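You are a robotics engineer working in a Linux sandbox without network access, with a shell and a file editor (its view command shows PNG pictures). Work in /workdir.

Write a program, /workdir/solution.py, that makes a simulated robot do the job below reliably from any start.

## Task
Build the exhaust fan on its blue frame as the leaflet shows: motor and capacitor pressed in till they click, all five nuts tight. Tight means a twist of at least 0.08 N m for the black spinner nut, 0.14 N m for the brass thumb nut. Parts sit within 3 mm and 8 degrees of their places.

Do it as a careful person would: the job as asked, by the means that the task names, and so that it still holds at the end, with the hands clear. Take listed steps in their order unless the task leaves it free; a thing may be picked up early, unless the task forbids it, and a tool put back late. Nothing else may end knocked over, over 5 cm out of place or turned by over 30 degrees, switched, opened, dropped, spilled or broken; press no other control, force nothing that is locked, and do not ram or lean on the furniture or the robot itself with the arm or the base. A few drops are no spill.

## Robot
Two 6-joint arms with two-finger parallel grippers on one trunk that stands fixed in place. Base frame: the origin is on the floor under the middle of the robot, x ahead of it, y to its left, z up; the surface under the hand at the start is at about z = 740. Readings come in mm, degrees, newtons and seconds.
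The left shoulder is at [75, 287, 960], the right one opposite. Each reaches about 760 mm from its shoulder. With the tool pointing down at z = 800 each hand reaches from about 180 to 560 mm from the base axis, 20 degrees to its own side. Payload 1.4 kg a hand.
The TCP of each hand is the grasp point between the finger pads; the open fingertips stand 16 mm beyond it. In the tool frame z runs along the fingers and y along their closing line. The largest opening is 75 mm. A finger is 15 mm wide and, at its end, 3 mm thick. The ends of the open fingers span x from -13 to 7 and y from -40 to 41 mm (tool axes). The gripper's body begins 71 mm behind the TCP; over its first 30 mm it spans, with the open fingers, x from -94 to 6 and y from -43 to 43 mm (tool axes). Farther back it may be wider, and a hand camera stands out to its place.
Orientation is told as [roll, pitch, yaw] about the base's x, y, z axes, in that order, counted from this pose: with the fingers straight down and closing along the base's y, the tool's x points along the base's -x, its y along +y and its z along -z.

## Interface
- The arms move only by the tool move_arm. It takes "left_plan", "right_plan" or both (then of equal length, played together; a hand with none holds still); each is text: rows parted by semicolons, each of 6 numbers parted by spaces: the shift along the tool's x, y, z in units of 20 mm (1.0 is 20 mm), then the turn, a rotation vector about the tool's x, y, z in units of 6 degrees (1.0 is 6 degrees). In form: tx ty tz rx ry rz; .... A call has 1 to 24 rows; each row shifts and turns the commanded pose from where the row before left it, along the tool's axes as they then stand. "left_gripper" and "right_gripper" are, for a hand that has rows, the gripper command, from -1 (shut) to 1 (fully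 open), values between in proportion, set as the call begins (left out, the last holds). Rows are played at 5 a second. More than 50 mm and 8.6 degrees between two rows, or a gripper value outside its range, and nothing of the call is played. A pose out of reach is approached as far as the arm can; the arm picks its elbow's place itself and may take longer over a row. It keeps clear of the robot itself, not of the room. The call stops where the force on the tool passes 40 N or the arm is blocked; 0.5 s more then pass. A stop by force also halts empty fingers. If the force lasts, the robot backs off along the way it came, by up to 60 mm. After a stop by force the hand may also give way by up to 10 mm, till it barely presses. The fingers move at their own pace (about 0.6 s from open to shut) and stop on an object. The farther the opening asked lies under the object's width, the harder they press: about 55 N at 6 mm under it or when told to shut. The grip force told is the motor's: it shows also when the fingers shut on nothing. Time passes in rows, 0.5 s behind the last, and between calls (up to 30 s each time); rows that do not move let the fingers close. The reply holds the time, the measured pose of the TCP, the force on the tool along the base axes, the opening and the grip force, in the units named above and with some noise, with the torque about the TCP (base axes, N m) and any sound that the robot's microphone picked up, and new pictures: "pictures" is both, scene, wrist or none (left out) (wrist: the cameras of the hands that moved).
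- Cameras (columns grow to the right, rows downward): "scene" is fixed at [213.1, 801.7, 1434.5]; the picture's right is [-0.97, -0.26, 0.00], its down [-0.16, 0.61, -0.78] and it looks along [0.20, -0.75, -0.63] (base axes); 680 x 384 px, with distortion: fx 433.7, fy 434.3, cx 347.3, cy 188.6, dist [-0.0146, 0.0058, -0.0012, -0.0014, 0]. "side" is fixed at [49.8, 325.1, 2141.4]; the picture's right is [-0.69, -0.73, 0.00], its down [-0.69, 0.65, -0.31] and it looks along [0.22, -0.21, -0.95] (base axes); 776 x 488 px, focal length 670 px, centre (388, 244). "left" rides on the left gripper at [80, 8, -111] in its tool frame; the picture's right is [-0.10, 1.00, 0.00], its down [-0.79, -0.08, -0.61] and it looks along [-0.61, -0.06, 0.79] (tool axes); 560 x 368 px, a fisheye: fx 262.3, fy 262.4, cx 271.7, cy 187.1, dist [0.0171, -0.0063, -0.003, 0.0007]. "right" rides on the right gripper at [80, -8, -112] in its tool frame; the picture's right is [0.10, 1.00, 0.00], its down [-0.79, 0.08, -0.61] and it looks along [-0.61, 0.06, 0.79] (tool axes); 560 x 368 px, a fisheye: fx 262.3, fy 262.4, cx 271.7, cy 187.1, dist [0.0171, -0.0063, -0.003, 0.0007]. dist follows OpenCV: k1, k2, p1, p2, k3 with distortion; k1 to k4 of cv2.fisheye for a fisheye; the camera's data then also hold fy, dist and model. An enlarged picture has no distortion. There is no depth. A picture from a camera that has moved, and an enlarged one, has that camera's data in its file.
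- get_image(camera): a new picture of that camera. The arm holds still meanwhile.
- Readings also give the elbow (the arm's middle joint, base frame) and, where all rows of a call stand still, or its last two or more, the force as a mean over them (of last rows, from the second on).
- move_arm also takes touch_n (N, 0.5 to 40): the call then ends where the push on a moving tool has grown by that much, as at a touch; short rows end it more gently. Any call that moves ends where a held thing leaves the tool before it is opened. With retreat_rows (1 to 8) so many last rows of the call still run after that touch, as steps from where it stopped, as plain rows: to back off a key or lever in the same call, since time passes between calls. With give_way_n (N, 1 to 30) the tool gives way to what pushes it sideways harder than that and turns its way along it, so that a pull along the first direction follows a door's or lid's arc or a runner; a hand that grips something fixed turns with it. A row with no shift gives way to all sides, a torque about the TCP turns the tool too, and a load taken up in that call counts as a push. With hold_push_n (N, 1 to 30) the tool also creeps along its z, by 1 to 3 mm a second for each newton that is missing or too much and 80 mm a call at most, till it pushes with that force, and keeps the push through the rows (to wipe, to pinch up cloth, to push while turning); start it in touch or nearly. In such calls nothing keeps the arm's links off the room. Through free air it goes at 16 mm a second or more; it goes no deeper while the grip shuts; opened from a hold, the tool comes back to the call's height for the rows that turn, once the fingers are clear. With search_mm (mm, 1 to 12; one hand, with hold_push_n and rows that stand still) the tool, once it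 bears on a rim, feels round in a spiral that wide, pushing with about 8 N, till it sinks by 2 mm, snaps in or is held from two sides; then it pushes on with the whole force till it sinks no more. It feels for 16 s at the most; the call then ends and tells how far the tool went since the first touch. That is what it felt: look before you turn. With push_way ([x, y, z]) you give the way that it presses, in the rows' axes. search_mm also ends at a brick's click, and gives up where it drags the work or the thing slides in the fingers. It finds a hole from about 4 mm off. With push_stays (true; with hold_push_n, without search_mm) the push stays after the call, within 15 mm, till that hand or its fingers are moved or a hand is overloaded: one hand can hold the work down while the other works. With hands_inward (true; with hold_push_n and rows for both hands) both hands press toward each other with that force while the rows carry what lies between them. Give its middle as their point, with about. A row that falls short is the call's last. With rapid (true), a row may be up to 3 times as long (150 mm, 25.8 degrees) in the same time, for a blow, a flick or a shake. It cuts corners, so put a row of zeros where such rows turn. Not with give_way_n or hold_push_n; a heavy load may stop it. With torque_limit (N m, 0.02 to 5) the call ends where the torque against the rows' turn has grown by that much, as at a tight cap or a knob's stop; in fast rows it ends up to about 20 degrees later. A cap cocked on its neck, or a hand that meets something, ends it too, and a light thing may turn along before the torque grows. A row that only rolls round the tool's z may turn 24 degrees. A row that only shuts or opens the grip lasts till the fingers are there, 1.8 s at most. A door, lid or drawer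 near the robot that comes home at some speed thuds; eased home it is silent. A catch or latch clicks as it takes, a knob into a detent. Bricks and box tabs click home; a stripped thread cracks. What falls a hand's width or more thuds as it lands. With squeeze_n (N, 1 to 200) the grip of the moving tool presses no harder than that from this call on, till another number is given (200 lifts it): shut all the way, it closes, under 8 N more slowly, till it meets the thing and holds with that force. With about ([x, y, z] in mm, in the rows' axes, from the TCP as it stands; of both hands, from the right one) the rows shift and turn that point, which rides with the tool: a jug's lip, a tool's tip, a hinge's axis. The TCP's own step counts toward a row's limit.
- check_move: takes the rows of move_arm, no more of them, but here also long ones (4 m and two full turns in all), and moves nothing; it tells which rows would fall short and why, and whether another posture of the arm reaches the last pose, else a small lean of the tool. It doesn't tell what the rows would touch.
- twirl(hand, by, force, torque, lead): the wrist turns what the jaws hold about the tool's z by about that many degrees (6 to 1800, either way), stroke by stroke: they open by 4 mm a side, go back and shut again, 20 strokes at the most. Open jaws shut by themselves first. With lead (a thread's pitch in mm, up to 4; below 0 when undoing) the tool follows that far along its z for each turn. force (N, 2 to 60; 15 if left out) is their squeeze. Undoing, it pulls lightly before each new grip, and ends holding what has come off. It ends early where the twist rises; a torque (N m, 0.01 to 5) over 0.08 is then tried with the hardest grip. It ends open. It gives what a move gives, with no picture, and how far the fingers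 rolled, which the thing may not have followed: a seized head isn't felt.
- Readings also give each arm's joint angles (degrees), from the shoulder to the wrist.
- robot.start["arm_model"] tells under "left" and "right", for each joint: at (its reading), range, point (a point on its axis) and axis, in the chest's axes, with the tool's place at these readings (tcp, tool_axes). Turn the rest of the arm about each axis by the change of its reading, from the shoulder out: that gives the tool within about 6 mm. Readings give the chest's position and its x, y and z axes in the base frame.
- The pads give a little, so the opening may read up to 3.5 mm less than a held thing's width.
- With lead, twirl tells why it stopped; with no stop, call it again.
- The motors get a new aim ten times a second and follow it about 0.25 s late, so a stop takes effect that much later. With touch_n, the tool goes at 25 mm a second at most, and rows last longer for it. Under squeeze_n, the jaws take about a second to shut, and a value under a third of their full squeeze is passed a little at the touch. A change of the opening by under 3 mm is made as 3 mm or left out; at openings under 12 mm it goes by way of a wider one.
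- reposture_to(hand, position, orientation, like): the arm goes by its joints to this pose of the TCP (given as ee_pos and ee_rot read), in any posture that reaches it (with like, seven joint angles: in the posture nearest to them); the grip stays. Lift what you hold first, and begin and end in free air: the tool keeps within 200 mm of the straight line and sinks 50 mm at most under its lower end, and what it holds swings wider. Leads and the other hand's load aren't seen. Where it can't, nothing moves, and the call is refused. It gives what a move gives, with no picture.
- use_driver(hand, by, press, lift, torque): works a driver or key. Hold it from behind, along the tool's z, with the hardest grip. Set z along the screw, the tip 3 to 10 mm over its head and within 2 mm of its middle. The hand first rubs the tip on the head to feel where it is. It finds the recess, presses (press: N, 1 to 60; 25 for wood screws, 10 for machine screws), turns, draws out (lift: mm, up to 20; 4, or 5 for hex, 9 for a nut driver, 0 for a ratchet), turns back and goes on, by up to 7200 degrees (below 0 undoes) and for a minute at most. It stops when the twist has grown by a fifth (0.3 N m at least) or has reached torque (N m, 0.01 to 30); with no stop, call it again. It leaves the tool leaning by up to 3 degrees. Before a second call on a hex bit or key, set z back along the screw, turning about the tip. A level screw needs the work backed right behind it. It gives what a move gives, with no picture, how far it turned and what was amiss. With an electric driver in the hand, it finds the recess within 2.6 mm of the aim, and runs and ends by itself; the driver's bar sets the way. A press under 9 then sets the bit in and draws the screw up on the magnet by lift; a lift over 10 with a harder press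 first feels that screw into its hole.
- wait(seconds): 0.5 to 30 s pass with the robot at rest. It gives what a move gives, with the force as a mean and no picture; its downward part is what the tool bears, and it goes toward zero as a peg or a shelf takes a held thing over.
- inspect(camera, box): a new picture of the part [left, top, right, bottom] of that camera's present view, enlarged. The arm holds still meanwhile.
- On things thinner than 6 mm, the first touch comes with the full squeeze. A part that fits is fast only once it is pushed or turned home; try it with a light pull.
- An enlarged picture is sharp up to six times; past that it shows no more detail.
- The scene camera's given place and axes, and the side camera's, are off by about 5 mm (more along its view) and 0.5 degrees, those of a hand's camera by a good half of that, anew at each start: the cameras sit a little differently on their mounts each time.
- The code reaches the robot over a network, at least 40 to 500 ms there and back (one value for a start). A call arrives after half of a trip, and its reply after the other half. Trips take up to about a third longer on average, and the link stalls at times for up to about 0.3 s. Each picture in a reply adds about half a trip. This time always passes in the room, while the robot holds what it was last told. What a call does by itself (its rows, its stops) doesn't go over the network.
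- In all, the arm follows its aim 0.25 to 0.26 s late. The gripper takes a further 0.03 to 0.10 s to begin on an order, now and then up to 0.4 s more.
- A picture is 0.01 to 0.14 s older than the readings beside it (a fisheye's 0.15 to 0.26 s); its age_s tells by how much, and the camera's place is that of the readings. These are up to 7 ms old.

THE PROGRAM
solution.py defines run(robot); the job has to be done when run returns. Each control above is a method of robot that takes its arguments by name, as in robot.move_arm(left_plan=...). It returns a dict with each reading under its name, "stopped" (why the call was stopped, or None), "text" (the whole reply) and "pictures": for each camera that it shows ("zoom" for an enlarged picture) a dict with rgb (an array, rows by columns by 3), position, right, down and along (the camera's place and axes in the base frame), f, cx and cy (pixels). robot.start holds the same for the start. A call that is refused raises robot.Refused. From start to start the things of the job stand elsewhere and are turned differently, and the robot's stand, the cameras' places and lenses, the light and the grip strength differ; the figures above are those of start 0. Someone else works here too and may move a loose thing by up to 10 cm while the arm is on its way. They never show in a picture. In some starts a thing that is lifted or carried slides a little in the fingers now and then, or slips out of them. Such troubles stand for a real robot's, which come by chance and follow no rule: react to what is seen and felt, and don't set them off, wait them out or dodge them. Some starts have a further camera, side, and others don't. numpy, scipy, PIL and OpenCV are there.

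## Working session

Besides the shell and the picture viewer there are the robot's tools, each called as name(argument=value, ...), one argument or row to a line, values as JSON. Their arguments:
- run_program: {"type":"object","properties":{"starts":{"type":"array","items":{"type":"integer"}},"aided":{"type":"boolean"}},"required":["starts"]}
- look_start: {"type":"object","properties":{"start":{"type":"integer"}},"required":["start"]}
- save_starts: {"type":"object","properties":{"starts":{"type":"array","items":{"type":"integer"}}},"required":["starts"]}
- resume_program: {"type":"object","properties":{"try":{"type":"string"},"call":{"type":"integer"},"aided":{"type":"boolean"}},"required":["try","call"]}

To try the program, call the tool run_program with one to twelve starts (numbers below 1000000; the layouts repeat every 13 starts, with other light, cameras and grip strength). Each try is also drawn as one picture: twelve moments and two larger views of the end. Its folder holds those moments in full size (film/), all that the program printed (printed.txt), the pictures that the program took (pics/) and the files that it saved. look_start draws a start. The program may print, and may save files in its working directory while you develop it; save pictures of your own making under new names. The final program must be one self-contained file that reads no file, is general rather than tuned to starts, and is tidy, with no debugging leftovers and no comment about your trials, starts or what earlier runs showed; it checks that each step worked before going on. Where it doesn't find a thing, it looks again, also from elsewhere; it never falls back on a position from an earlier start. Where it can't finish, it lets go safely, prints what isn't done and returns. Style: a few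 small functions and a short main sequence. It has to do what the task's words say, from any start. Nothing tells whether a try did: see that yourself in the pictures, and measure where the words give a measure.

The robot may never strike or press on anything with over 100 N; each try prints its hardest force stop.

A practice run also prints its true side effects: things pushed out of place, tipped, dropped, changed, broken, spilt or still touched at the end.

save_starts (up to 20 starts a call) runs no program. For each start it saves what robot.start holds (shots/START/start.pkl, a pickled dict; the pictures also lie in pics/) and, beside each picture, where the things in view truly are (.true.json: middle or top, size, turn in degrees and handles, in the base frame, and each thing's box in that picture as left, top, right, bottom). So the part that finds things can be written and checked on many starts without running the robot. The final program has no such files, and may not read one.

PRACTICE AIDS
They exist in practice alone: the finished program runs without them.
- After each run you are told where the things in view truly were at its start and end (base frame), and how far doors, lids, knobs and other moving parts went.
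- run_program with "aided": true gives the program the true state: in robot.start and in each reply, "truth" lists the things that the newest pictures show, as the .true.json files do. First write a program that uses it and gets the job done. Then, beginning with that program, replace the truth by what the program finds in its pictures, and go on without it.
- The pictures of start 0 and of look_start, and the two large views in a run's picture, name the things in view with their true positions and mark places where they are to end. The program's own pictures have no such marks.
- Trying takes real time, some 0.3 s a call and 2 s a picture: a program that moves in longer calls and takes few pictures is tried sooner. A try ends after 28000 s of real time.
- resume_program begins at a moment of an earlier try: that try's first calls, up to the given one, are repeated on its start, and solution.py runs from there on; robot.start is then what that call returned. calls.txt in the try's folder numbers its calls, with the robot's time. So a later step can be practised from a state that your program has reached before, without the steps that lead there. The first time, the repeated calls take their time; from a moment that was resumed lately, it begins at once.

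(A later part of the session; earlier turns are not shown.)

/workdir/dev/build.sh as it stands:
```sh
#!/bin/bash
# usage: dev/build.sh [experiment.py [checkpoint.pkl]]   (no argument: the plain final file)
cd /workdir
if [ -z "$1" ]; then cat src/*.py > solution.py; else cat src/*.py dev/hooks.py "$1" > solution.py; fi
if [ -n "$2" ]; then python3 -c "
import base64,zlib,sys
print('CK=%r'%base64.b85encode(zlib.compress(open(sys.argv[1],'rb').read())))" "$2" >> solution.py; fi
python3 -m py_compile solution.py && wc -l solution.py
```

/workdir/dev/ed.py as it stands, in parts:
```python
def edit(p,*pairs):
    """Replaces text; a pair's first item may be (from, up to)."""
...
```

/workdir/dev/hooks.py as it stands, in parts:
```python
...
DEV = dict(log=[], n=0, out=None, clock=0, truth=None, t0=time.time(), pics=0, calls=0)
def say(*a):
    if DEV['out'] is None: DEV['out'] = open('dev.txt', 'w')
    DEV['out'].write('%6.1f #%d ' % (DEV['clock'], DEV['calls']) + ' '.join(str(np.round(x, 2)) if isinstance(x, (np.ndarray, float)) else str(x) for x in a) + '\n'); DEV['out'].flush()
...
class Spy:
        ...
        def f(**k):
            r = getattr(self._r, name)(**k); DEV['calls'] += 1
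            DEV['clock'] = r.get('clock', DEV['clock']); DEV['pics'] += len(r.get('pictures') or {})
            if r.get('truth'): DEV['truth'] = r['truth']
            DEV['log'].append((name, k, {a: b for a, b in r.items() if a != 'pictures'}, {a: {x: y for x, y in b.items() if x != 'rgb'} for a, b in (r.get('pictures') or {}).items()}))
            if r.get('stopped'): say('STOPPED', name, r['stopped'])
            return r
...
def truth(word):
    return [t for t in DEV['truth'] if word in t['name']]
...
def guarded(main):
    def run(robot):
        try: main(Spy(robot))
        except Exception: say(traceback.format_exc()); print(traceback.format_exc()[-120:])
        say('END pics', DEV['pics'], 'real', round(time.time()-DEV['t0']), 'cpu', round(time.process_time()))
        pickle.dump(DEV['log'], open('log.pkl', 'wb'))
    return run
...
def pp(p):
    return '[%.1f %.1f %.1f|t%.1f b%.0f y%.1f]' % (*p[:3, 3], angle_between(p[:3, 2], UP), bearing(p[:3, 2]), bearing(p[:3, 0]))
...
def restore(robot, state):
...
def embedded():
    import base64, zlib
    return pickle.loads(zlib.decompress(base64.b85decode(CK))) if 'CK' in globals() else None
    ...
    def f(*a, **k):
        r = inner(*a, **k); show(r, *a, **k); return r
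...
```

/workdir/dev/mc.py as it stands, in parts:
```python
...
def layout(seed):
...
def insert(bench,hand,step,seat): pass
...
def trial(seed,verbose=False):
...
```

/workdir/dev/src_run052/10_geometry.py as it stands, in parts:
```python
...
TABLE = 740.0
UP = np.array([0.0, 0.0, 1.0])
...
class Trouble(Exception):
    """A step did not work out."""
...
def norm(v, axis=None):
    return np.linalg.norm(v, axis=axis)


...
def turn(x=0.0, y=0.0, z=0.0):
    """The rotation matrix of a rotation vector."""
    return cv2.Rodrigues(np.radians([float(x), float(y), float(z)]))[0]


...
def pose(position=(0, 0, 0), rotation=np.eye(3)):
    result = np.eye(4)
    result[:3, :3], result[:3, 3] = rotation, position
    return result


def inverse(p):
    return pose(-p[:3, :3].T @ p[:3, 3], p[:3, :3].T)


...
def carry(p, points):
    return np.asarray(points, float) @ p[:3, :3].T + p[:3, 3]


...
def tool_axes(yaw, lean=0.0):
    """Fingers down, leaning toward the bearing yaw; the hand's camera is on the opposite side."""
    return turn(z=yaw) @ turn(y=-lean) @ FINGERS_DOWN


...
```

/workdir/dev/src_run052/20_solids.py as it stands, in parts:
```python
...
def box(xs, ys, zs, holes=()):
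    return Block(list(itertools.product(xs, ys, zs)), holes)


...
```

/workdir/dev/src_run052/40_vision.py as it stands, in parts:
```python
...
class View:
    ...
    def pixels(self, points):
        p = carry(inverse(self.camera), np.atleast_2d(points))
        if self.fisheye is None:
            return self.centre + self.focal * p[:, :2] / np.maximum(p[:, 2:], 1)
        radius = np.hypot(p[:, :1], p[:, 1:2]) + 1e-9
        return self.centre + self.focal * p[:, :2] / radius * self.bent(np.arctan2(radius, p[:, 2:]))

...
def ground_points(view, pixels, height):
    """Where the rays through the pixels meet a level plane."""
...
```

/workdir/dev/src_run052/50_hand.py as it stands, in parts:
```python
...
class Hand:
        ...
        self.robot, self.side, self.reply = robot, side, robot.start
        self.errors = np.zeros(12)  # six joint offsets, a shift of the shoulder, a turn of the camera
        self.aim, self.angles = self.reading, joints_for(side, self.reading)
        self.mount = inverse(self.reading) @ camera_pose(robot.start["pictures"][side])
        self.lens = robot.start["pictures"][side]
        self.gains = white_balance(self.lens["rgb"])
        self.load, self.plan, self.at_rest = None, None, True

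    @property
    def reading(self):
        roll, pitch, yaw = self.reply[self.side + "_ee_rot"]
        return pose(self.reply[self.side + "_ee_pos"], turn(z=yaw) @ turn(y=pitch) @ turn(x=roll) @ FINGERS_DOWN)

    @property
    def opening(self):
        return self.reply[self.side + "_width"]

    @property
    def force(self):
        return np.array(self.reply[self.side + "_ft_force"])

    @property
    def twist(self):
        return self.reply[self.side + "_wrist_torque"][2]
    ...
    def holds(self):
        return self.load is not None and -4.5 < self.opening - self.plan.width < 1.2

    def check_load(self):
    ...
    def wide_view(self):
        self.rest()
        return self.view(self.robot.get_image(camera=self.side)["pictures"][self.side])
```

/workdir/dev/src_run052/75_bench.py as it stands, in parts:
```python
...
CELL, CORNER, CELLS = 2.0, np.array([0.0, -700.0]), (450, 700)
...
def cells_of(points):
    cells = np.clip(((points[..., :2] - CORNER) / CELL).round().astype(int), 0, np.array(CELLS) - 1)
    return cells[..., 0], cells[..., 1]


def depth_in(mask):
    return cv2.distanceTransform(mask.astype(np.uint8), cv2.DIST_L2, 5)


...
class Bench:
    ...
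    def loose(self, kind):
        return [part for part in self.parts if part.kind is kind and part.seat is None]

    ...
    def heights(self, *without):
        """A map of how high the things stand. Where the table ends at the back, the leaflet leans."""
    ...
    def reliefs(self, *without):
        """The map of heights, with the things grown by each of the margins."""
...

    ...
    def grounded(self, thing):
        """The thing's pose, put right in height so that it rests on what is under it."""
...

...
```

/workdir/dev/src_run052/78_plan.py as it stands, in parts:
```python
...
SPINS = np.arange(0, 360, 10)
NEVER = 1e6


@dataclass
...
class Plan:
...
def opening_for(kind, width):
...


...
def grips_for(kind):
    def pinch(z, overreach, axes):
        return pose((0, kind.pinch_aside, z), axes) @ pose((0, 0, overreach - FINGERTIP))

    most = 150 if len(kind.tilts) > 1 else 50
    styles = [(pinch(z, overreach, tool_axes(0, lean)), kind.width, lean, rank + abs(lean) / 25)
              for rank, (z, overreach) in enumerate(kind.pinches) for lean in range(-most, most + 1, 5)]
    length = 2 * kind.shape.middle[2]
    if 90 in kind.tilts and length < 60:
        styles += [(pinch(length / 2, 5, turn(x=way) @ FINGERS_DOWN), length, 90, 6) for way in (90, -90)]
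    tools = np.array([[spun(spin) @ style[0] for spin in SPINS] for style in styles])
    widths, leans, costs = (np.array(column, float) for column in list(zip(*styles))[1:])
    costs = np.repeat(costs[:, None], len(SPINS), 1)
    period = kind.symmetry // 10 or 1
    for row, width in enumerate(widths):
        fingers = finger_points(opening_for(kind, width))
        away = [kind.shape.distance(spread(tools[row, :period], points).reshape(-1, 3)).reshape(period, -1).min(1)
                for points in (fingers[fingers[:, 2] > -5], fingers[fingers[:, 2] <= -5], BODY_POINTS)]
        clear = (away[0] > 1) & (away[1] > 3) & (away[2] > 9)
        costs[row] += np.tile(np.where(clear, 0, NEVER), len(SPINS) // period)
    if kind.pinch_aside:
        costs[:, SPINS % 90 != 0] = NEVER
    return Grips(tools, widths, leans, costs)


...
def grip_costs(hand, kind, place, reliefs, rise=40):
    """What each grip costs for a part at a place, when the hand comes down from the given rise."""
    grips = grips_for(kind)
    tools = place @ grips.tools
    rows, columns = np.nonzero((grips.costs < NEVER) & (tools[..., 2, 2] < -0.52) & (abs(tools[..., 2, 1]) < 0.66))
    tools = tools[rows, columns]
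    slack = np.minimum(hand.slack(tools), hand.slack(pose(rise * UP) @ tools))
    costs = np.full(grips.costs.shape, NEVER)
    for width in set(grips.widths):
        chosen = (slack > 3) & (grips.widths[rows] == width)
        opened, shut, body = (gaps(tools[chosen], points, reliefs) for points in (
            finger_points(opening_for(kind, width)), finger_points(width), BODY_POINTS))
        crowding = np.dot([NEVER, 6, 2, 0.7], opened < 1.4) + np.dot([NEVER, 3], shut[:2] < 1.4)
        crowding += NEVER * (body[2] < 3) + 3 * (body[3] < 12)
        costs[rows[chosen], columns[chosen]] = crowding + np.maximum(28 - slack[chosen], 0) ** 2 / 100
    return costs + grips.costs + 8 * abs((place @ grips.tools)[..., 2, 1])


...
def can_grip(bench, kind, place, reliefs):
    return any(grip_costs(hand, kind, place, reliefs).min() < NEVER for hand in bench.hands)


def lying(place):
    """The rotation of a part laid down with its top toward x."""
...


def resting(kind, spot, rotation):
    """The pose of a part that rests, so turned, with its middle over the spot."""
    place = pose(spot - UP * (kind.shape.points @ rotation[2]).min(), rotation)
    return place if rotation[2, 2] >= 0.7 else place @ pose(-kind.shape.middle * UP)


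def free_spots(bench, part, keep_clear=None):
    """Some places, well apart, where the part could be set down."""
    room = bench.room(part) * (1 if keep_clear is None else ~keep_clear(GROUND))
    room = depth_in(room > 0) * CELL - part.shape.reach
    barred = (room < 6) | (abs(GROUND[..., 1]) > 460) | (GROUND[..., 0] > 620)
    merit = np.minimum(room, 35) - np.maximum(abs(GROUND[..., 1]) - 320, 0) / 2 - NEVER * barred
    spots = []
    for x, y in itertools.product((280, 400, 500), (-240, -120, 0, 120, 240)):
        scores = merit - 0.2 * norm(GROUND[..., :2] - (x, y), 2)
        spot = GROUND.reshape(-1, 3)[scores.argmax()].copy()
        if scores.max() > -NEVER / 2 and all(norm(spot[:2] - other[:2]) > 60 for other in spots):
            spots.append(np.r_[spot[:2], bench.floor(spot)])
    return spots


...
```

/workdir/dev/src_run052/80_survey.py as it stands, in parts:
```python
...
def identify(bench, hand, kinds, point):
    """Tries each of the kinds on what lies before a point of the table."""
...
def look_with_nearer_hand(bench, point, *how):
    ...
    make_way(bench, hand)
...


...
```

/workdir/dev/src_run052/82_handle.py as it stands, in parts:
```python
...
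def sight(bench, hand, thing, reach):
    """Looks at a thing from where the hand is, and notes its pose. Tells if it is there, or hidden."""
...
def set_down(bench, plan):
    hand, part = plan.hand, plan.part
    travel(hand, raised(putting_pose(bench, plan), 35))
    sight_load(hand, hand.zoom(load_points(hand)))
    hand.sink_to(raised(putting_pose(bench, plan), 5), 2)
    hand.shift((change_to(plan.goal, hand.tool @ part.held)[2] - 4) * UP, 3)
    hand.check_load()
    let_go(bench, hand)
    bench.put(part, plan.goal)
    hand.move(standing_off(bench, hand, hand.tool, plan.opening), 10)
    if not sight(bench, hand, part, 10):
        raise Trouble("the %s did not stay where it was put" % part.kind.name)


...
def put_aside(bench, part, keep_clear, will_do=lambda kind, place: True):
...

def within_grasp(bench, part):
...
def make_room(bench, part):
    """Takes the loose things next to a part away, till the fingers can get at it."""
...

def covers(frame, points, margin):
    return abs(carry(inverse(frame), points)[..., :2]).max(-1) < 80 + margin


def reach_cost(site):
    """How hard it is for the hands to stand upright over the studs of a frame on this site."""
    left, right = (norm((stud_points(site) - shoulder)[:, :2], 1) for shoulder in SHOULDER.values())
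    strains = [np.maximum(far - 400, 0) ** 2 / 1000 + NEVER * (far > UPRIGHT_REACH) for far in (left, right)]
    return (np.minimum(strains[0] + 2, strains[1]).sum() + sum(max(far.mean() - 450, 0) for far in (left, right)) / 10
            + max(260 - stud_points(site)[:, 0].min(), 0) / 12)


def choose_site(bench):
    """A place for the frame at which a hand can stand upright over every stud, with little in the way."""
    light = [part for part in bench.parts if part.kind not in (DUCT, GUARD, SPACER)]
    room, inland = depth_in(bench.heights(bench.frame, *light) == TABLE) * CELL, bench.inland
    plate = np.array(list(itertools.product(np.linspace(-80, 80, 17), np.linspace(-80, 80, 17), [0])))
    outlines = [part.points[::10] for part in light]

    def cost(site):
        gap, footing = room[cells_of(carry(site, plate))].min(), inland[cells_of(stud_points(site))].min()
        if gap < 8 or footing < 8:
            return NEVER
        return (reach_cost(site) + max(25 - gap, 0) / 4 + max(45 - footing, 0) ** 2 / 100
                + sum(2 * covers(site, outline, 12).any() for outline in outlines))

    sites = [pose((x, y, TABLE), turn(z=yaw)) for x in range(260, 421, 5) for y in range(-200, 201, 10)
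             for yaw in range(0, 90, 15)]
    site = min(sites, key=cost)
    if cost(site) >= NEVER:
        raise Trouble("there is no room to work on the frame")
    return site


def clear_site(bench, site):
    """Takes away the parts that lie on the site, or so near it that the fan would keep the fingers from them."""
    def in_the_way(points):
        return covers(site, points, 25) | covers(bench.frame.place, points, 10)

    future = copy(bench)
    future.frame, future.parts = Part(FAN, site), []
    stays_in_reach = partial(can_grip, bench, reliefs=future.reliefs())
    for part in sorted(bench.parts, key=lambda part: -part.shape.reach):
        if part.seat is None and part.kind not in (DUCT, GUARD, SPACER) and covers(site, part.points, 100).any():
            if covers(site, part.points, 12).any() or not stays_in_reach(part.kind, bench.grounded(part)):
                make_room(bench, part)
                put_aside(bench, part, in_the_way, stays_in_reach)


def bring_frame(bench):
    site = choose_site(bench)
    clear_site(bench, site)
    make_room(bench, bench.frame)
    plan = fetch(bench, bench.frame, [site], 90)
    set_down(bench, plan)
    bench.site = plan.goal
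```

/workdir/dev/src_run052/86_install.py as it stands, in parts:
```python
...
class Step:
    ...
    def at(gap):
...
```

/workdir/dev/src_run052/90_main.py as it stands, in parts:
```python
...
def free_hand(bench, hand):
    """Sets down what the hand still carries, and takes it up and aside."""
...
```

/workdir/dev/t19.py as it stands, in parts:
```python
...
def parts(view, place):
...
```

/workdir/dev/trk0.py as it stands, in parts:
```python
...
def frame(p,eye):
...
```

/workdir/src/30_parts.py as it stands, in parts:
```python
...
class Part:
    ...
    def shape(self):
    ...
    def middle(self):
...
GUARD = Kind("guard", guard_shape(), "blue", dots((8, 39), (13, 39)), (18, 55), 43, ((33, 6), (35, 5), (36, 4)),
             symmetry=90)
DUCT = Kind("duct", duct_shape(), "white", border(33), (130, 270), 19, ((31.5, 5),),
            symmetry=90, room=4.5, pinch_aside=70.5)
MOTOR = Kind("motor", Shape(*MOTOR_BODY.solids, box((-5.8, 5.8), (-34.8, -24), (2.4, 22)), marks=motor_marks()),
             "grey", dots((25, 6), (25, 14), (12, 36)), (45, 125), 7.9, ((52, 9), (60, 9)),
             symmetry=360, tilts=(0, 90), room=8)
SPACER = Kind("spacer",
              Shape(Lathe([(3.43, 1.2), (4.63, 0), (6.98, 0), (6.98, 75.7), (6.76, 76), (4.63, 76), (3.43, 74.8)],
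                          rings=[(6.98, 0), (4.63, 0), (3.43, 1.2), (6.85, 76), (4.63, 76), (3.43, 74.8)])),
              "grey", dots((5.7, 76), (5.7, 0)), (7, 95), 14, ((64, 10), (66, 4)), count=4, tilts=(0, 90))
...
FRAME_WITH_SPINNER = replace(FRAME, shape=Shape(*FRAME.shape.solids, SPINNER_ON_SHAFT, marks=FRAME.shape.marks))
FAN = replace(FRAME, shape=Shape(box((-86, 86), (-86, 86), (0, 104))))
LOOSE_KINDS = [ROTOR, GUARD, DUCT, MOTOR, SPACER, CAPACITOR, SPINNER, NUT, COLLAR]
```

```bash
cd /workdir && cat dev/lib.py dev/layouts.py dev/ed.py exp/e11.py exp/e12.py; nproc
```

```text
"""Loads src/*.py into this namespace (dev only) and adds drawing helpers."""
import glob as _g, pickle, os, sys, time
for _f in sorted(_g.glob('/workdir/src/*.py')): exec(compile(open(_f).read(), _f, 'exec'))
np.set_printoptions(precision=2, suppress=True, linewidth=200)
def overlay(view, items, sc=1, gamma=0.7):
    im = (255*(view.rgb[..., ::-1]/255.)**gamma).astype(np.uint8)
    im = cv2.resize(im, None, fx=sc, fy=sc, interpolation=cv2.INTER_CUBIC)
    for k, (shape, place) in enumerate(items):
        e = view.edges_of(shape, place)
        if len(e):
            for u in view.pixels(carry(place, e[:, :3])):
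                cv2.circle(im, tuple((((u+.5)*sc-.5)*16).astype(int)), 12, [(0,255,0),(255,0,255),(0,255,255),(255,255,0)][k%4], -1, cv2.LINE_AA, 4)
    return im
def sheet(ims, cols=3, out='/workdir/v/m.png', size=None):
    if size: ims = [cv2.resize(i, None, fx=size/max(i.shape[:2]), fy=size/max(i.shape[:2]), interpolation=cv2.INTER_AREA) for i in ims]
    H = max(i.shape[0] for i in ims); W = max(i.shape[1] for i in ims)
    ims = [cv2.copyMakeBorder(i, 0, H-i.shape[0], 0, W-i.shape[1], 0) for i in ims]
    ims += [ims[0]*0]*(-len(ims) % cols)
    cv2.imwrite(out, np.vstack([np.hstack(ims[i:i+cols]) for i in range(0, len(ims), cols)]))
def label(im, s, y=14):
    cv2.putText(im, str(s), (3, y), 0, .5, (0, 0, 0), 3); cv2.putText(im, str(s), (3, y), 0, .5, (0, 255, 255), 1); return im
def load_ck(path):
    src=open('/workdir/dev/hooks.py').read(); g=globals()
    a=src.index('def restore'); b=src.index('def embedded')
    g['ALL_KINDS']={k.name:k for k in LOOSE_KINDS+[FRAME,BOARD]}; g['DEV']={}
    exec(src[a:b],g); a=src.index('def pp'); exec(src[a:src.index('def checkpoint')],g)
    return g['restore'](None,pickle.load(open(path,'rb')))
def load_view(path):
    d=pickle.load(open(path,'rb')); S={k.name:k.shape for k in LOOSE_KINDS+[FRAME,BOARD]}; S.update({'palm':PALM,'f1':FINGERS[1],'f-1':FINGERS[-1]})
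    pic=dict(rgb=cv2.imdecode(d['png'],1),f=d['f'][0],fy=d['f'][1],cx=d['c'][0],cy=d['c'][1])
    if d['fisheye'] is not None: pic.update(model='fisheye',dist=d['fisheye'])
    if 'kind' in d: d['kind']={k.name:k for k in LOOSE_KINDS+[FRAME,BOARD]}[d['kind']]
    return View(pic,d['camera'],[(S[n],p) for n,p in d['blockers'] if n]),d
def view_at(run, call, ck, offset=0):
    """The view that a call of a run gave, and its bench (hands as at that call)."""
    import json
    L=pickle.load(open('/workdir/runs/%s/log.pkl'%run,'rb')); b=load_ck('/workdir/runs/%s/%s'%(run,ck))
    n,k,r,p=L[call-1-offset]; meta=list(p.values())[0]; h=b.hands[int(k['camera']=='right')]
    h.reply=[q[2] for q in L[:call-offset] if h.side+'_ee_pos' in q[2]][-1]; h.angles=joints_for(h.side,h.reading)
    for f in _g.glob('/workdir/runs/%s/pics/*.json'%run):
        if 'true' in f: continue
        d=json.load(open(f))
        if np.allclose(d['position'],meta['position'],atol=0.06) and np.allclose(d['along'],meta['along'],atol=2e-4) and abs(d['f']-meta['f'])<0.1:
            return h.view(dict(meta,rgb=cv2.imread(f[:-4]+'png')[...,::-1])),b,h
import json,glob,pickle,sys,numpy as np,cv2
sys.path.insert(0,'dev')
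from base0 import *
def truth(s):
    T={}
    for f in glob.glob(f'shots/{s}/pics/*.true.json'):
        for t in json.load(open(f))['things']: T[(t['name'],tuple(t['centre']))]=t
    return list(T.values())
def pr(c,P):
    d=P-c['position']; x,y,z=d@c['right'],d@c['down'],d@c['along']
    if c.get('model')=='fisheye' or 'dist' not in c: return project(c,P)
    x=x/z;y=y/z; k=c['dist']; r2=x*x+y*y; s=1+k[0]*r2+k[1]*r2*r2
    return np.c_[c['cx']+c['f']*(x*s+2*k[2]*x*y+k[3]*(r2+2*x*x)),c['cy']+c.get('fy',c['f'])*(y*s+k[2]*(r2+2*y*y)+2*k[3]*x*y)]
if __name__=='__main__':
    S=2.; tiles=[]
    for s in range(13):
        st=pickle.load(open(f'shots/{s}/start.pkl','rb'))
        X,Y=np.meshgrid(np.arange(850,130,-S),np.arange(520,-480,-S),indexing='ij'); P=np.c_[X.ravel(),Y.ravel(),X.ravel()*0+740]
        c=st['pictures'].get('side',st['pictures']['scene']) if len(sys.argv)<2 else st['pictures'][sys.argv[1]]
        uv=pr(c,P).astype(np.float32).reshape(*X.shape,2); im=cv2.remap(c['rgb'],uv[...,0],uv[...,1],1)[...,::-1].copy()
        px=lambda p:(int((520-p[1])/S),int((850-p[0])/S))
        for t in truth(s):
            n=t['name']; p=np.array(t['centre']); a=t['size']
            col=(0,255,255) if 'nut' in n and 'brass' in n else (0,255,0)
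            if max(a[:2])>120 or 'motor' in n or 'capac' in n:
                R=Rz(t['yaw'])[:2,:2]; h=np.array(a[:2])/2
                if 'motor' in n or 'capac' in n: cv2.putText(im,n.split()[-1][0].upper(),px(p),0,.5,(255,0,255),2); continue
                cv2.polylines(im,[np.array([px(p[:2]+R@(h*k)) for k in([1,1],[1,-1],[-1,-1],[-1,1])])],True,col)
            else: cv2.circle(im,px(p),int(a[0]/2/S),col)
        for y in(300,-300): cv2.circle(im,px((60,y)),int(460/S),(255,255,255))
        cv2.putText(im,str(s),(5,20),0,.7,(0,255,255),2); tiles.append(im)
    tiles+=[tiles[0]*0]*3
    cv2.imwrite('v/m.png',np.vstack([np.hstack(tiles[i:i+4]) for i in range(0,16,4)]))
def edit(p,*pairs):
    """Replaces text; a pair's first item may be (from, up to)."""
    p='/workdir/'+p; s=open(p).read()
    for a,b in pairs:
        if isinstance(a,tuple):
            i=s.index(a[0]); j=len(s) if a[1] is None else s.index(a[1],i); s=s[:i]+b+s[j:]
        else:
            assert a in s,(p,a); s=s.replace(a,b)
    open(p,'w').write(s)
DEV['patience']=7
run=guarded(whole)
DEV['patience']=3
run=guarded(whole)
2
```

```bash
cd /workdir && python3 - <<'E'
import sys; sys.path.insert(0,'/workdir/dev'); from ed import edit
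edit('src/82_handle.py',
(('def covers(frame','def reach_cost'),'''def outside(frame, points):
    """How far the points lie outside the square of the frame."""
    return abs(carry(inverse(frame), points)[..., :2]).max(-1) - 80


'''),
(('def choose_site','def bring_frame'),'''def choose_site(bench):
    """A place for the frame at which a hand can stand upright over every stud, with little in the way."""
    movable = [part for part in bench.parts if part.kind is not SPACER]
    room, inland = depth_in(bench.heights(bench.frame, *movable) == TABLE) * CELL, bench.inland
    plate = np.array(list(itertools.product(np.linspace(-80, 80, 17), np.linspace(-80, 80, 17), [0])))
    bothers = [(part.points[::3], 2 + 22 * (part.kind in (DUCT, GUARD)) + 40 * (not within_grasp(bench, part)))
               for part in movable]

    def cost(site):
        gap, footing = room[cells_of(carry(site, plate))].min(), inland[cells_of(carry(site, plate / 2))].min()
        if gap < 8 or footing < 12 or reach_cost(site) >= NEVER:
            return NEVER
        return (reach_cost(site) + max(25 - gap, 0) / 4 + max(71 - footing, 0) ** 2 / 100
                + sum(bother * np.interp(outside(site, points).min(), (12, 13, 25), (1, 0.15, 0))
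                      for points, bother in bothers))

    sites = [pose((x, y, TABLE), turn(z=yaw)) for x in range(260, 421, 5) for y in range(-200, 201, 10)
             for yaw in range(0, 90, 15)]
    site = min(sites, key=cost)
    if cost(site) >= NEVER:
        raise Trouble("there is no room to work on the frame")
    return site


def clear_site(bench, site):
    """Takes away the parts that lie on the site, or so near it that the fan would keep the fingers from them."""
    def in_the_way(points):
        return (outside(site, points) < 25) | (outside(bench.frame.place, points) < 10)

    future = copy(bench)
    future.frame, future.parts = Part(FAN, site), bench.loose(SPACER)
    stays_in_reach = partial(can_grip, bench, reliefs=future.reliefs())
    for part in sorted(bench.parts, key=lambda part: -part.shape.reach):
        gap = outside(site, part.points).min()
        if part.kind is not SPACER and (gap < 12 or gap < 100 and not stays_in_reach(part.kind, bench.grounded(part))):
            make_room(bench, part)
            if gap < 12 or within_grasp(bench, part):
                put_aside(bench, part, in_the_way, stays_in_reach)


'''))
edit('src/30_parts.py',('box((-86, 86), (-86, 86), (0, 104))','box((-90, 90), (-90, 90), (0, 104))'))
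E
grep -n "covers(" src/*.py dev/hooks.py; sed -n 1,134p src/20_solids.py | grep -n "points" | head -20
export OMP_NUM_THREADS=1 OPENBLAS_NUM_THREADS=1
cat > dev/mcs.py <<'E'
import sys; args=sys.argv[1:]; sys.argv=sys.argv[:1]
exec(open('/workdir/dev/mc.py').read())
for a in args:
    if a!='v': trial(int(a),'v' in args)
E
(python3 dev/mcs.py 8 20 11 47 > v/a.txt 2>&1 & python3 dev/mcs.py 32 44 37 > v/b.txt 2>&1; wait); cat v/a.txt v/b.txt
```

```text
50:        self.points = np.vstack([ring(r, z, at)[::2 if r > 8 else 5, :3] for r, z in np.r_[outline[:, :2], corners]])
52:    def distance(self, points):
53:        flat = np.c_[np.hypot(*(points[:, :2] - self.at).T), points[:, 2]]
74:        self.points = np.vstack([self.corners, grid[abs(self.distance(grid) + 1.9) < 2]])
76:    def distance(self, points):
77:        outer = (points @ self.faces[:, :3].T + self.faces[:, 3]).max(1)
78:        return np.max([outer] + [radius - norm(points[:, :2] - (x, y), 1) for x, y, radius in self.holes], 0)
98:        self.points = np.vstack([solid.points for solid in solids])
99:        self.middle = (self.points.min(0) + self.points.max(0)) / 2
100:        self.reach = norm(self.points - self.middle, 1).max()
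102:    def distance(self, points):
103:        return np.min([solid.distance(points) for solid in self.solids], 0)
107:        axes = [np.linspace(a, b, int((b - a) / step) + 2) for a, b in zip(self.points.min(0), self.points.max(0))]
113:    def fine_points(self):
119:    def hides(self, points, eye, margin):
120:        """Which of the points it hides from the eye, if grown by the margin."""
121:        rays = eye - points
123:        closest = ((self.middle - points) * rays).sum(1)
124:        near = norm(points + rays * closest[:, None] - self.middle, 1) < self.reach + margin
126:        end = np.minimum(closest + self.reach, norm(eye - points, 1))
8 ok moves 25 t 45
20 ok moves 25 t 21
11 ok moves 26 t 26
47 FAIL at thumb nut: no grip takes the thumb nut to its place | [642.3 -38.3 745.5|t52.0 b-20 y-19.6] [598.7 -175.4 740.0|t0.0 b0 y-156.8] moves 19 t 31
32 ok moves 25 t 38
44 ok moves 23 t 20
37 FAIL at thumb nut: no grip takes the thumb nut to its place | [228.2 -41.2 745.5|t52.0 b-87 y-87.0] moves 24 t 36
```

```bash
cd /workdir && export OMP_NUM_THREADS=1 OPENBLAS_NUM_THREADS=1 && cat > dev/t60.py <<'E'
import sys; seeds=[int(a) for a in sys.argv[1:]]; sys.argv=sys.argv[:1]
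exec(open('/workdir/dev/mc.py').read())
for s in seeds:
    b=layout(s); f,ps=pickle.load(open('/workdir/v/mc_%d.pkl'%s,'rb')); b.frame.place=f
    for p,(n,pl,seat) in zip(b.parts,ps): p.place,p.seat=pl,seat
    for p in b.parts:
        if p.seat is None and p.tilt>20:
            G=grips_for(p.kind); R=b.reliefs(p); print(s,p.kind.name,pp(p.place),pp(b.frame.place))
            for h in b.hands:
                c=grip_costs(h,p.kind,b.grounded(p),R); idx=np.argwhere(c<NEVER); print(h.side,len(idx))
                for i,j in sorted(map(tuple,idx),key=lambda ij:c[ij])[:8]:
                    T=p.place@G.tools[i,j]; print('  cost %.1f lean %d spin %d w %.0f z'%(c[i,j],G.leans[i],SPINS[j],G.widths[i]),T[:3,2],'y',T[:3,1],'x',T[:3,0])
            print([s[:2] for s in free_spots(b,p)]); print(lying(p.place))
E
python3 dev/t60.py 47 37; grep -n "def tool_axes" -A6 src/10_geometry.py; grep -n "JOINT_LOW *=\|JOINT_LOW, JOINT_HIGH *=" -A1 src/10_geometry.py
```

```text
47 thumb nut [642.3 -38.3 745.5|t52.0 b-20 y-19.6] [355.0 30.0 740.0|t0.0 b0 y0.0]
left 4
  cost 11.2 lean 100 spin 0 w 22 z [ 0.7  -0.25 -0.67] y [0.34 0.94 0.  ] x [-0.63  0.22 -0.74]
  cost 12.9 lean 100 spin 350 w 22 z [ 0.63 -0.41 -0.66] y [ 0.43  0.89 -0.14] x [-0.64  0.2  -0.74]
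  cost 13.1 lean 100 spin 0 w 22 z [ 0.7  -0.25 -0.67] y [0.34 0.94 0.  ] x [-0.63  0.22 -0.74]
  cost 13.1 lean 100 spin 0 w 22 z [ 0.7  -0.25 -0.67] y [0.34 0.94 0.  ] x [-0.63  0.22 -0.74]
right 2
  cost 8.3 lean 95 spin 10 w 22 z [ 0.69 -0.06 -0.72] y [0.23 0.96 0.14] x [-0.68  0.26 -0.68]
  cost 10.1 lean 100 spin 10 w 22 z [ 0.75 -0.08 -0.66] y [0.23 0.96 0.14] x [-0.62  0.25 -0.74]
[array([ 320., -358.]), array([300., -80.]), array([318., 160.]), array([318., 240.]), array([ 508., -240.]), array([482., -66.]), array([486.,   0.]), array([400., 160.]), array([400., 240.]), array([500., 120.]), array([500., 240.])]
[[ 0.62 -0.    0.79]
 [ 0.    1.   -0.  ]
 [-0.79  0.    0.62]]
37 thumb nut [228.2 -41.2 745.5|t52.0 b-87 y-87.0] [335.0 90.0 740.0|t0.0 b0 y90.0]
left 0
right 0
[array([ 280., -268.]), array([448., -28.]), array([280., 220.]), array([ 402., -266.]), array([ 448., -120.]), array([466., 120.]), array([400., 240.]), array([ 500., -240.]), array([500., 240.])]
[[ 0.62  0.    0.79]
 [-0.    1.   -0.  ]
 [-0.79  0.    0.62]]
94:def tool_axes(yaw, lean=0.0):
95-    """Fingers down, leaning toward the bearing yaw; the hand's camera is on the opposite side."""
96-    return turn(z=yaw) @ turn(y=-lean) @ FINGERS_DOWN
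97-
98-
99-def forward(side, joints):
100-    a, b, c, d, e, f = joints
21:JOINT_LOW = np.array([-140, -85, 30, -85, -85, -115])
22-JOINT_HIGH = np.array([140, 115, 172, 85, 85, 115])
```

```bash
cd /workdir && python3 - <<'E'
import sys; sys.path.insert(0,'/workdir/dev'); from ed import edit
edit('src/78_plan.py',
('NEVER = 1e6\n','NEVER = 1e6\nROUGH = 1e3  # the cost of a skew grip, which only serves to get a lying part out of a tight spot\n'),
('''    @property
    def opening(self):
        return opening_for(self.part.kind, self.width)
''','''    @property
    def opening(self):
        return opening_for(self.part.kind, self.width)

    @property
    def rough(self):
        return grips_for(self.part.kind).costs[self.choice] >= ROUGH
'''),
('''length, 90, 6) for way in (90, -90)]
''','''length, 90, 6) for way in (90, -90)]
        styles += [(pinch(length / 2, overreach, turn(x=skew) @ tool_axes(0, lean)),
                    np.ptp(kind.shape.points @ turn(x=skew)[:, 1]), lean, ROUGH + abs(skew) / 5 - overreach)
                   for skew in (-50, -25, 25, 50) for overreach in (7, 4) for lean in range(-150, 151, 15)]
'''),
('''    rows, columns = np.nonzero((grips.costs < NEVER) & (tools[..., 2, 2] < -0.52) & (abs(tools[..., 2, 1]) < 0.66))
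''','''    fitting = grips.costs < (ROUGH if abs(place[2, 2]) > 0.9 else NEVER)
    rows, columns = np.nonzero(fitting & (tools[..., 2, 2] < -0.52) & (abs(tools[..., 2, 1]) < 0.66))
'''),
('reliefs).min() < NEVER for hand in bench.hands)','reliefs).min() < ROUGH for hand in bench.hands)'),
(('    place = pose(spot - UP * (kind.shape.points','def free_spots'),'''    aside = rotation[:, 2] * [1, 1, 0] * kind.shape.middle[2]
    return pose(spot - aside - UP * (kind.shape.points @ rotation[2]).min(), rotation)


'''))
edit('src/78_plan.py',('ROUGH + abs(skew) / 5 - overreach)','ROUGH + abs(skew) / 5 + 7 - overreach)'))
edit('src/50_hand.py',('''        return self.load is not None and -4.5 < self.opening - self.plan.width < 1.2
''','''        if self.load is None:
            return False
        return (9 if self.plan.rough else self.plan.width - 4.5) < self.opening < self.plan.width + 1.2
'''))
edit('src/82_handle.py',('''    if not sight(bench, hand, part, 10):
        raise Trouble("the %s did not stay where it was put" % part.kind.name)''','''    if plan.rough or not sight(bench, hand, part, 10):
        raise Trouble("the %s may not lie the way it was put" % part.kind.name)'''))
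E
grep -n "hand.plan\b\|\.plan =" src/*.py dev/hooks.py | head -20
export OMP_NUM_THREADS=1 OPENBLAS_NUM_THREADS=1
(python3 dev/mcs.py 47 v > v/a.txt 2>&1 & python3 dev/mcs.py 37 v > v/b.txt 2>&1; wait); grep -h "ok\|FAIL\|thumb" v/a.txt v/b.txt; cat dev/hooks.py
```

```text
src/82_handle.py:81:    hand.load, hand.plan, part.held = part, plan, held
src/82_handle.py:109:    hand.stay(opening=hand.plan.opening)
src/86_install.py:98:    if angle_between(hand.load.held[:3, 2], inverse(hand.plan.grip)[:3, 2]) > 9:
src/90_main.py:127:            set_down(bench, plan_unloading(bench, hand.plan))
dev/hooks.py:58:        h = Hand.__new__(Hand); vars(h).update(d); h.robot = robot; h.reply = state['reply']; h.load = h.plan = None; h.at_rest = False; h.clicked = False; h.gains = d.get('gains', np.ones(3)); h.lens = dict(h.lens, rgb=np.zeros(h.lens['rgb'], np.uint8)); hands.append(h)
47 ok moves 24 t 83
thumb nut r F [278.2 -82.8 740.0|t0.0 b0 y9.3]->[421.0 -36.0 827.0|t0.0 b0 y-150.0]
thumb nut r v [500.9 -91.4 740.0|t0.0 b0 y20.4]->[318.0 240.0 740.0|t0.0 b0 y30.0]
thumb nut l F [318.0 240.0 740.0|t0.0 b0 y30.0]->[421.0 96.0 827.0|t0.0 b0 y-130.0]
thumb nut r v [642.3 -38.3 745.5|t52.0 b-20 y-19.6]->[320.0 -352.1 745.5|t52.0 b-90 y-90.0]
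thumb nut r v [320.0 -352.1 745.5|t52.0 b-90 y-90.0]->[320.0 -358.0 740.0|t0.0 b0 y40.0]
thumb nut r F [320.0 -358.0 740.0|t0.0 b0 y40.0]->[289.0 -36.0 827.0|t0.0 b0 y-20.0]
thumb nut r v [598.7 -175.4 740.0|t0.0 b0 y-156.8]->[320.0 -358.0 740.0|t0.0 b0 y130.0]
thumb nut r F [320.0 -358.0 740.0|t0.0 b0 y130.0]->[289.0 96.0 827.0|t0.0 b0 y-170.0]
37 ok moves 27 t 80
thumb nut r F [275.4 42.6 740.0|t0.0 b0 y130.6]->[448.0 -90.0 740.0|t0.0 b0 y20.0]
thumb nut l v [448.0 -90.0 740.0|t0.0 b0 y20.0]->[400.0 240.0 740.0|t0.0 b0 y0.0]
thumb nut l F [400.0 240.0 740.0|t0.0 b0 y0.0]->[401.0 24.0 827.0|t0.0 b0 y30.0]
thumb nut l v [472.1 -146.7 740.0|t0.0 b0 y11.7]->[400.0 240.0 740.0|t0.0 b0 y0.0]
thumb nut l F [400.0 240.0 740.0|t0.0 b0 y0.0]->[401.0 156.0 827.0|t0.0 b0 y-140.0]
thumb nut r v [627.1 -105.4 740.0|t0.0 b0 y78.6]->[402.0 -266.0 740.0|t0.0 b0 y0.0]
thumb nut r F [402.0 -266.0 740.0|t0.0 b0 y0.0]->[269.0 24.0 827.0|t0.0 b0 y-20.0]
thumb nut l v [228.2 -41.2 745.5|t52.0 b-87 y-87.0]->[505.9 240.0 745.5|t52.0 b180 y-136.8]
thumb nut l v [505.9 240.0 745.5|t52.0 b180 y-136.8]->[400.0 240.0 740.0|t0.0 b0 y-100.0]
thumb nut l F [400.0 240.0 740.0|t0.0 b0 y-100.0]->[269.0 156.0 827.0|t0.0 b0 y120.0]


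# ================================================================ DEV HOOKS (not in the final file)
import pickle, time, traceback, os
np.set_printoptions(precision=2, suppress=True, linewidth=220)
DEV = dict(log=[], n=0, out=None, clock=0, truth=None, t0=time.time(), pics=0, calls=0)
def say(*a):
    if DEV['out'] is None: DEV['out'] = open('dev.txt', 'w')
    DEV['out'].write('%6.1f #%d ' % (DEV['clock'], DEV['calls']) + ' '.join(str(np.round(x, 2)) if isinstance(x, (np.ndarray, float)) else str(x) for x in a) + '\n'); DEV['out'].flush()
def overlay(view, items, gamma=0.7):
    im = (255*(view.rgb[..., ::-1]/255.)**gamma).astype(np.uint8).copy()
    for k, (shape, place) in enumerate(items):
        e = view.edges_of(shape, place)
        if len(e):
            for u in view.pixels(carry(place, e[:, :3])):
                cv2.circle(im, tuple((u*16).astype(int)), 12, [(0,255,0),(255,0,255),(0,255,255),(255,255,0)][k%4], -1, cv2.LINE_AA, 4)
    return im
def snap(view, items=(), tag=''):
    cv2.imwrite('o%04d_%s.jpg' % (DEV['calls'], tag), overlay(view, items), [1, 88])
class Spy:
    def __init__(self, robot): self._r = robot; self.start = robot.start; self.Refused = robot.Refused; DEV['truth'] = robot.start.get('truth')
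    def __getattr__(self, name):
        def f(**k):
            r = getattr(self._r, name)(**k); DEV['calls'] += 1
            DEV['clock'] = r.get('clock', DEV['clock']); DEV['pics'] += len(r.get('pictures') or {})
            if r.get('truth'): DEV['truth'] = r['truth']
            DEV['log'].append((name, k, {a: b for a, b in r.items() if a != 'pictures'}, {a: {x: y for x, y in b.items() if x != 'rgb'} for a, b in (r.get('pictures') or {}).items()}))
            if r.get('stopped'): say('STOPPED', name, r['stopped'])
            return r
        return f
def truth(word):
    return [t for t in DEV['truth'] if word in t['name']]
def extra(r):
    """The reply's text without the readings."""
    return ' | '.join(l for l in r['text'].split('\n') if not l.startswith(('left_', 'right_', 'chest', 'clock')))
def guarded(main):
    def run(robot):
        try: main(Spy(robot))
        except Exception: say(traceback.format_exc()); print(traceback.format_exc()[-120:])
        say('END pics', DEV['pics'], 'real', round(time.time()-DEV['t0']), 'cpu', round(time.process_time()))
        pickle.dump(DEV['log'], open('log.pkl', 'wb'))
    return run
KIND_WORDS = {'rotor': ROTOR, 'guard': GUARD, 'duct': DUCT, 'motor': MOTOR, 'spacer': SPACER, 'capacitor': CAPACITOR, 'spinner': SPINNER, 'thumb': NUT, 'collar': COLLAR}
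ALL_KINDS = {k.name: k for k in LOOSE_KINDS + [FRAME, BOARD]}
def pp(p):
    return '[%.1f %.1f %.1f|t%.1f b%.0f y%.1f]' % (*p[:3, 3], angle_between(p[:3, 2], UP), bearing(p[:3, 2]), bearing(p[:3, 0]))
def checkpoint(bench, tag):
    def part(p): return None if p is None else (p.kind.name, dict({k: v for k, v in vars(p).items() if k != 'kind'}, step=None if p.step is None else STEPS.index(p.step)))
    hands = [dict({k: v for k, v in vars(h).items() if k not in ('robot', 'reply', 'load', 'lens', 'plan')}, lens=dict(h.lens, rgb=h.lens['rgb'].shape)) for h in bench.hands]
    state = dict(hands=hands, frame=part(bench.frame), board=part(bench.board), parts=[part(p) for p in bench.parts], votes=bench.votes.clip(-100, 100).astype(np.int8), site=bench.site, calls=DEV['calls'], job=DEV.get('job', 0),
                 stations=[[(h.side, a, s) for h, a, s in st] for st in bench.stations],
                 reply={k: v for k, v in max((h.reply for h in bench.hands), key=lambda r: r['clock']).items() if k not in ('pictures', 'truth')})
    pickle.dump(state, open('ck_%d_%s.pkl' % (DEV['calls'], tag), 'wb')); say('CHECKPOINT', tag)
def restore(robot, state):
    def part(p): return None if p is None else Part(ALL_KINDS[p[0]], **dict(p[1], step=None if p[1].get('step') is None else STEPS[p[1]['step']]))
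    hands = []
    for d in state['hands']:
        h = Hand.__new__(Hand); vars(h).update(d); h.robot = robot; h.reply = state['reply']; h.load = h.plan = None; h.at_rest = False; h.clicked = False; h.gains = d.get('gains', np.ones(3)); h.lens = dict(h.lens, rgb=np.zeros(h.lens['rgb'], np.uint8)); hands.append(h)
    bench = Bench.__new__(Bench); Bench.__init__(bench, hands); bench.frame = part(state['frame']); bench.board = part(state['board']); bench.parts = [part(p) for p in state['parts']]
    bench.stations = [[(hands[int(s == 'right')], a, v) for s, a, v in st] for st in state.get('stations', [])]
    bench.site = state.get('site'); bench.votes = (state['votes'] if 'votes' in state else np.unpackbits(state['bare'])[:CELLS[0]*CELLS[1]].reshape(CELLS)).astype(int); DEV['calls'] = state['calls']; DEV['job'] = state.get('job', 0)
    return bench
def embedded():
    import base64, zlib
    return pickle.loads(zlib.decompress(base64.b85decode(CK))) if 'CK' in globals() else None
def traced(name, show):
    inner = globals()[name]
    def f(*a, **k):
        r = inner(*a, **k); show(r, *a, **k); return r
    globals()[name] = f
def show_plan(p, *a, **k):
    t = p.part.place @ p.grip; u = p.goal @ p.grip
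    say('PLAN', p.part.kind.name, p.hand.side, 'final' if p.final else 'via', pp(p.part.place), '->', pp(p.goal), 'w', p.width, 'lean %.0f -> %.0f' % (angle_between(t[:3, 2], -UP), angle_between(u[:3, 2], -UP)), 'j', p.hand.joints(t).round(), p.hand.joints(u).round())
traced('plan_move', show_plan)
def keep_view(view, tag, **more):
    names = {id(k.shape): n for n, k in ALL_KINDS.items()}; names.update({id(PALM): 'palm', id(FINGERS[1]): 'f1', id(FINGERS[-1]): 'f-1'})
    pickle.dump(dict(png=cv2.imencode('.png', view.rgb)[1], f=view.focal, c=view.centre, fisheye=view.fisheye, camera=view.camera, blockers=[(names.get(id(s)), p) for s, p in view.blockers], **more), open('v%04d_%s.pkl' % (DEV['calls'], tag), 'wb'))
def show_examine(r, kind, view, guesses, *a):
    say('  examine', kind.name, 'mark %.2f' % r[1], None if r[0] is None else pp(r[0]), '' if r[0] is None or len(guesses) > 1 else 'moved %s' % change_to(r[0], guesses[0]).round(1))
    if r[1] < DEV.get('keep', 0.62): keep_view(view, 'ex', kind=kind.name, guesses=guesses, args=a, result=r)
    if DEV.get('snaps', 1): snap(view, [(kind.shape, guesses[0] if r[0] is None else r[0])], kind.name.split()[0])
traced('examine', show_examine)
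def show_load(r, hand, view):
    if r < DEV.get('keep', 0.62): keep_view(view, 'load', kind=hand.load.kind.name, tool=hand.tool, held=hand.load.held, opening=hand.opening, mount=hand.mount)
    if DEV.get('snaps', 1): v = copy(view); v.blockers = hand_shapes(hand.tool, hand.opening); snap(v, [(hand.load.shape, hand.tool @ hand.load.held)], 'load')
traced('sight_load', show_load)
traced('sight_load', lambda r, hand, view: say('  load share %.2f' % r, 'held', hand.load.held[:3, 3], turn_of(hand.load.held @ np.diag([-1, 1, -1, 1])), 'width', hand.opening))
traced('pick', lambda r, bench, plan: r and say('  picked', plan.part.kind.name, 'width', plan.hand.opening, 'force', plan.hand.force, 'held', plan.part.held[:3, 3], 'nominal', inverse(plan.grip)[:3, 3]))

_sink = Hand.sink_to
def sink_traced(self, tool, *a, **k):
    n = DEV['calls']; _sink(self, tool, *a, **k); say('  sink', DEV['calls'] - n, 'left', change_to(tool, self.tool))
Hand.sink_to = sink_traced

def rel(bench, hand, seat):
    p = inverse(bench.frame.place @ seat) @ hand.tool @ hand.load.held
    return 'rel %s %s F %s strain %s w %.1f' % (p[:3, 3].round(1), turn_of(p).round(1), hand.force, hand.strain[:3].round(1), hand.opening)
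def brief(*words):
    return [(t['centre'], t['yaw'], t['tilt']) for w in words for t in (truth(w) if DEV['truth'] else []) if w == 'frame' or t['centre'][2] > 765]
_lower = lower
def lower(bench, hand, step, seat):
    say('  RAN IN', step.kind.name, 'entry', step.entry, rel(bench, hand, seat)); r = _lower(bench, hand, step, seat); say('  LOWER', 'in' if r else 'MISS', rel(bench, hand, seat), 'clicked' * hand.load.clicked); return r
_follow = follow_frame
def follow_frame(bench, hand, views, *a):
    old = bench.frame.place
    try: r = _follow(bench, hand, views, *a)
    except Trouble:
        keep_view(views[0], 'frame', frame=old); snap(views[0], [(FRAME.shape, old)], 'lost'); raise
    say('  frame share %.2f' % r, 'moved', change_to(bench.frame.place, old).round(1), pp(bench.frame.place), brief('frame'))
    if r < 0.55: keep_view(views[0], 'frame', frame=old)
    if DEV.get('snaps', 1):
        for k, v in enumerate(views): snap(v, [((FRAME_WITH_SPINNER if bench.built_in(SPINNER) else FRAME).shape, bench.frame.place)], 'frame%d' % k)
    return r
traced('press_home', lambda r, bench, hand, seat: say('  PRESSED', hand.load.clicked, rel(bench, hand, seat)))
traced('credence', lambda r, view, part: say('    credence %.2f' % r))
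def show_sweep(r, hand, middle, start, end, speed, **o):
    if end > start: p = inverse(middle) @ hand.tool @ hand.load.held; say('    sweep %.0f->%.0f v%.0f' % (start, rolled(hand, middle), speed), p[:3, 3].round(1), 'Tz', hand.twist, 'w', hand.opening, 'STOP' * bool(r), hand.reply.get('heard') or '')
traced('sweep', show_sweep)
traced('rehearse', lambda r, hand, tool, trails: say('  rehearse off', change_to(hand.tool, tool).round(1), 'trail', trails[-1]))

def _trouble(self, msg): Exception.__init__(self, msg); say('TROUBLE', msg, [f.name for f in traceback.extract_stack()[-9:-1] if f.name not in ('f', 'logged')]); DEV['troubles'] = DEV.get('troubles', []) + ['#%d %s' % (DEV['calls'], msg[:50])]
Trouble.__init__ = _trouble
traced('solve_errors', lambda r, hands, stations: say('  cal', len(stations[-1]), stations[-1][-1][0].side, pp(r[0]), 'miss %.1f' % r[1]))
traced('choose_site', lambda r, bench: say('SITE', pp(r)))
traced('set_down', lambda r, bench, plan: say('  SET DOWN', plan.part.kind.name, pp(plan.part.place), 'off', change_to(plan.part.place, plan.goal).round(1)))
traced('take_stock', lambda r, bench, *a: say('TOOK STOCK', pp(bench.frame.place) if bench.stations else '', 'lacking', [k.name for k in lacking(bench)]))
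traced('shows_on_guides', lambda r, bench, hand, part: say('  SEAT' if r else '  SEAT-MISS', part.kind.name, r))
traced('put_aside', lambda r, bench, part, *a: say('  PUT ASIDE', part.kind.name))
def telling(job):
    def f(bench, *a):
        try: return job(bench, *a)
        except Trouble: raise
        except Exception as e:
            say('TROUBLE-ERROR', traceback.format_exc()); DEV['troubles'] = DEV.get('troubles', []) + ['#%d %r' % (DEV['calls'], e)]; raise
    return f
take_stock = telling(take_stock)
_persevere = persevere
def persevere(bench, job):
    k = DEV.get('job', 0); name = ALL_JOBS[k][0]; say('JOB', k, name)
    r = _persevere(bench, telling(job)); DEV['job'] = k + 1
    if job is survey: say('PARTS', 'lacking', [k.name for k in lacking(bench)], *['\n      %s %s' % (p.kind.name, pp(p.place)) for p in bench.things])
    if job is calibrate: say('ERRORS', *[h.errors for h in bench.hands])
    say('DONE' if r is None else 'FAILED', name, brief(name.split()[0], 'frame'))
    if r is None: checkpoint(bench, 'j%d' % (k + 1))
    if k + 1 >= DEV.get('last', 99) or len(DEV.get('troubles', [])) > DEV.get('patience', 99): return r or 'dev stop'
    return r
ALL_JOBS = list(JOBS)
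_run = run
def whole(robot):
    global Bench, Hand
    ck = embedded()
    if ck:
        bench = restore(robot, ck); JOBS[:ck['job']] = []; Bench = lambda hands: bench; Hand = lambda *a: None
    _run(robot); print(DEV.get('troubles', []))
```

```bash
cd /workdir && ls runs | grep 052; ls runs/052_*852843*/ck_* | head -3; cat > exp/e13.py <<'E'
_costs = grip_costs
def grip_costs(hand, kind, place, reliefs, rise=40):
    c = _costs(hand, kind, place, reliefs, rise)
    if DEV.get('force'):
        g = grips_for(kind); skew = np.degrees(np.arcsin(abs(g.tools[..., 2, 1]).clip(0, 1)))
        c = np.where((g.costs >= ROUGH) & (abs(skew - DEV['force']) < 2), c + DEV['lean'] * abs(np.degrees(np.arccos(np.clip(-(place @ g.tools)[..., 2, 2], -1, 1))) - 42), NEVER)
    return c
def tr(word): return [(t['centre'], t['yaw'], t['tilt']) for t in (truth(word) if DEV['truth'] else [])]
def main(robot):
    bench = restore(robot, embedded())
    lie = [p for p in bench.parts if p.tilt > 20 and p.kind is not MOTOR]
    say('LYING', *[(p.kind.name, pp(p.place)) for p in lie])
    for skew, lean in ((25, 0), (50, 0), (25, 1), (50, 1)):
        for part in lie:
            if part.tilt < 20: continue
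            DEV['force'], DEV['lean'] = skew, lean; at = part.middle.copy(); say('TEST', part.kind.name, skew, lean, pp(part.place))
            try: put_aside(bench, part, lambda p: norm(p[..., :2] - at[:2], -1) < 60)
            except Trouble as e: say('  ->', e)
            DEV['force'] = 0
            for h in bench.hands:
                if h.load: free_hand(bench, h)
            bench.parts.remove(part); spot = part.middle
            hand = look_with_nearer_hand(bench, spot, 300)
            finds = sorted(identify(bench, hand, [part.kind], ground_points(hand.wide_view(), hand.wide_view().pixels(spot), TABLE)[0]), key=lambda f: -f.mark)
            say('RESULT', pp(part.place), [(round(f.mark, 2), pp(f.part.place)) for f in finds], tr(part.kind.name.split()[0]))
            if finds: part.place = finds[0].part.place; part.place = bench.grounded(part)
            bench.parts.append(part)
    for kind in (DUCT, GUARD):
        part = bench.loose(kind)[0]; at = part.middle.copy(); say('TEST', kind.name, pp(part.place))
        try: put_aside(bench, part, lambda p: norm(p[..., :2] - at[:2], -1) < 60)
        except Trouble as e: say('  ->', e)
        say('RESULT', pp(part.place), tr(kind.name))
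        for h in bench.hands: free_hand(bench, h)
run = guarded(main)
E
CK=$(ls runs/052_*852843*/ck_*_j2.pkl); echo $CK; dev/build.sh exp/e13.py $CK
```

```text
052_start215273
052_start323007
052_start397582
052_start538486
052_start633387
052_start687681
052_start751405
052_start819414
052_start838528
052_start852843
052_start92412
052_start999192
runs/052_start852843/ck_1032_j13.pkl
runs/052_start852843/ck_1063_j14.pkl
runs/052_start852843/ck_1098_j15.pkl
runs/052_start852843/ck_95_j2.pkl
2469 solution.py
```

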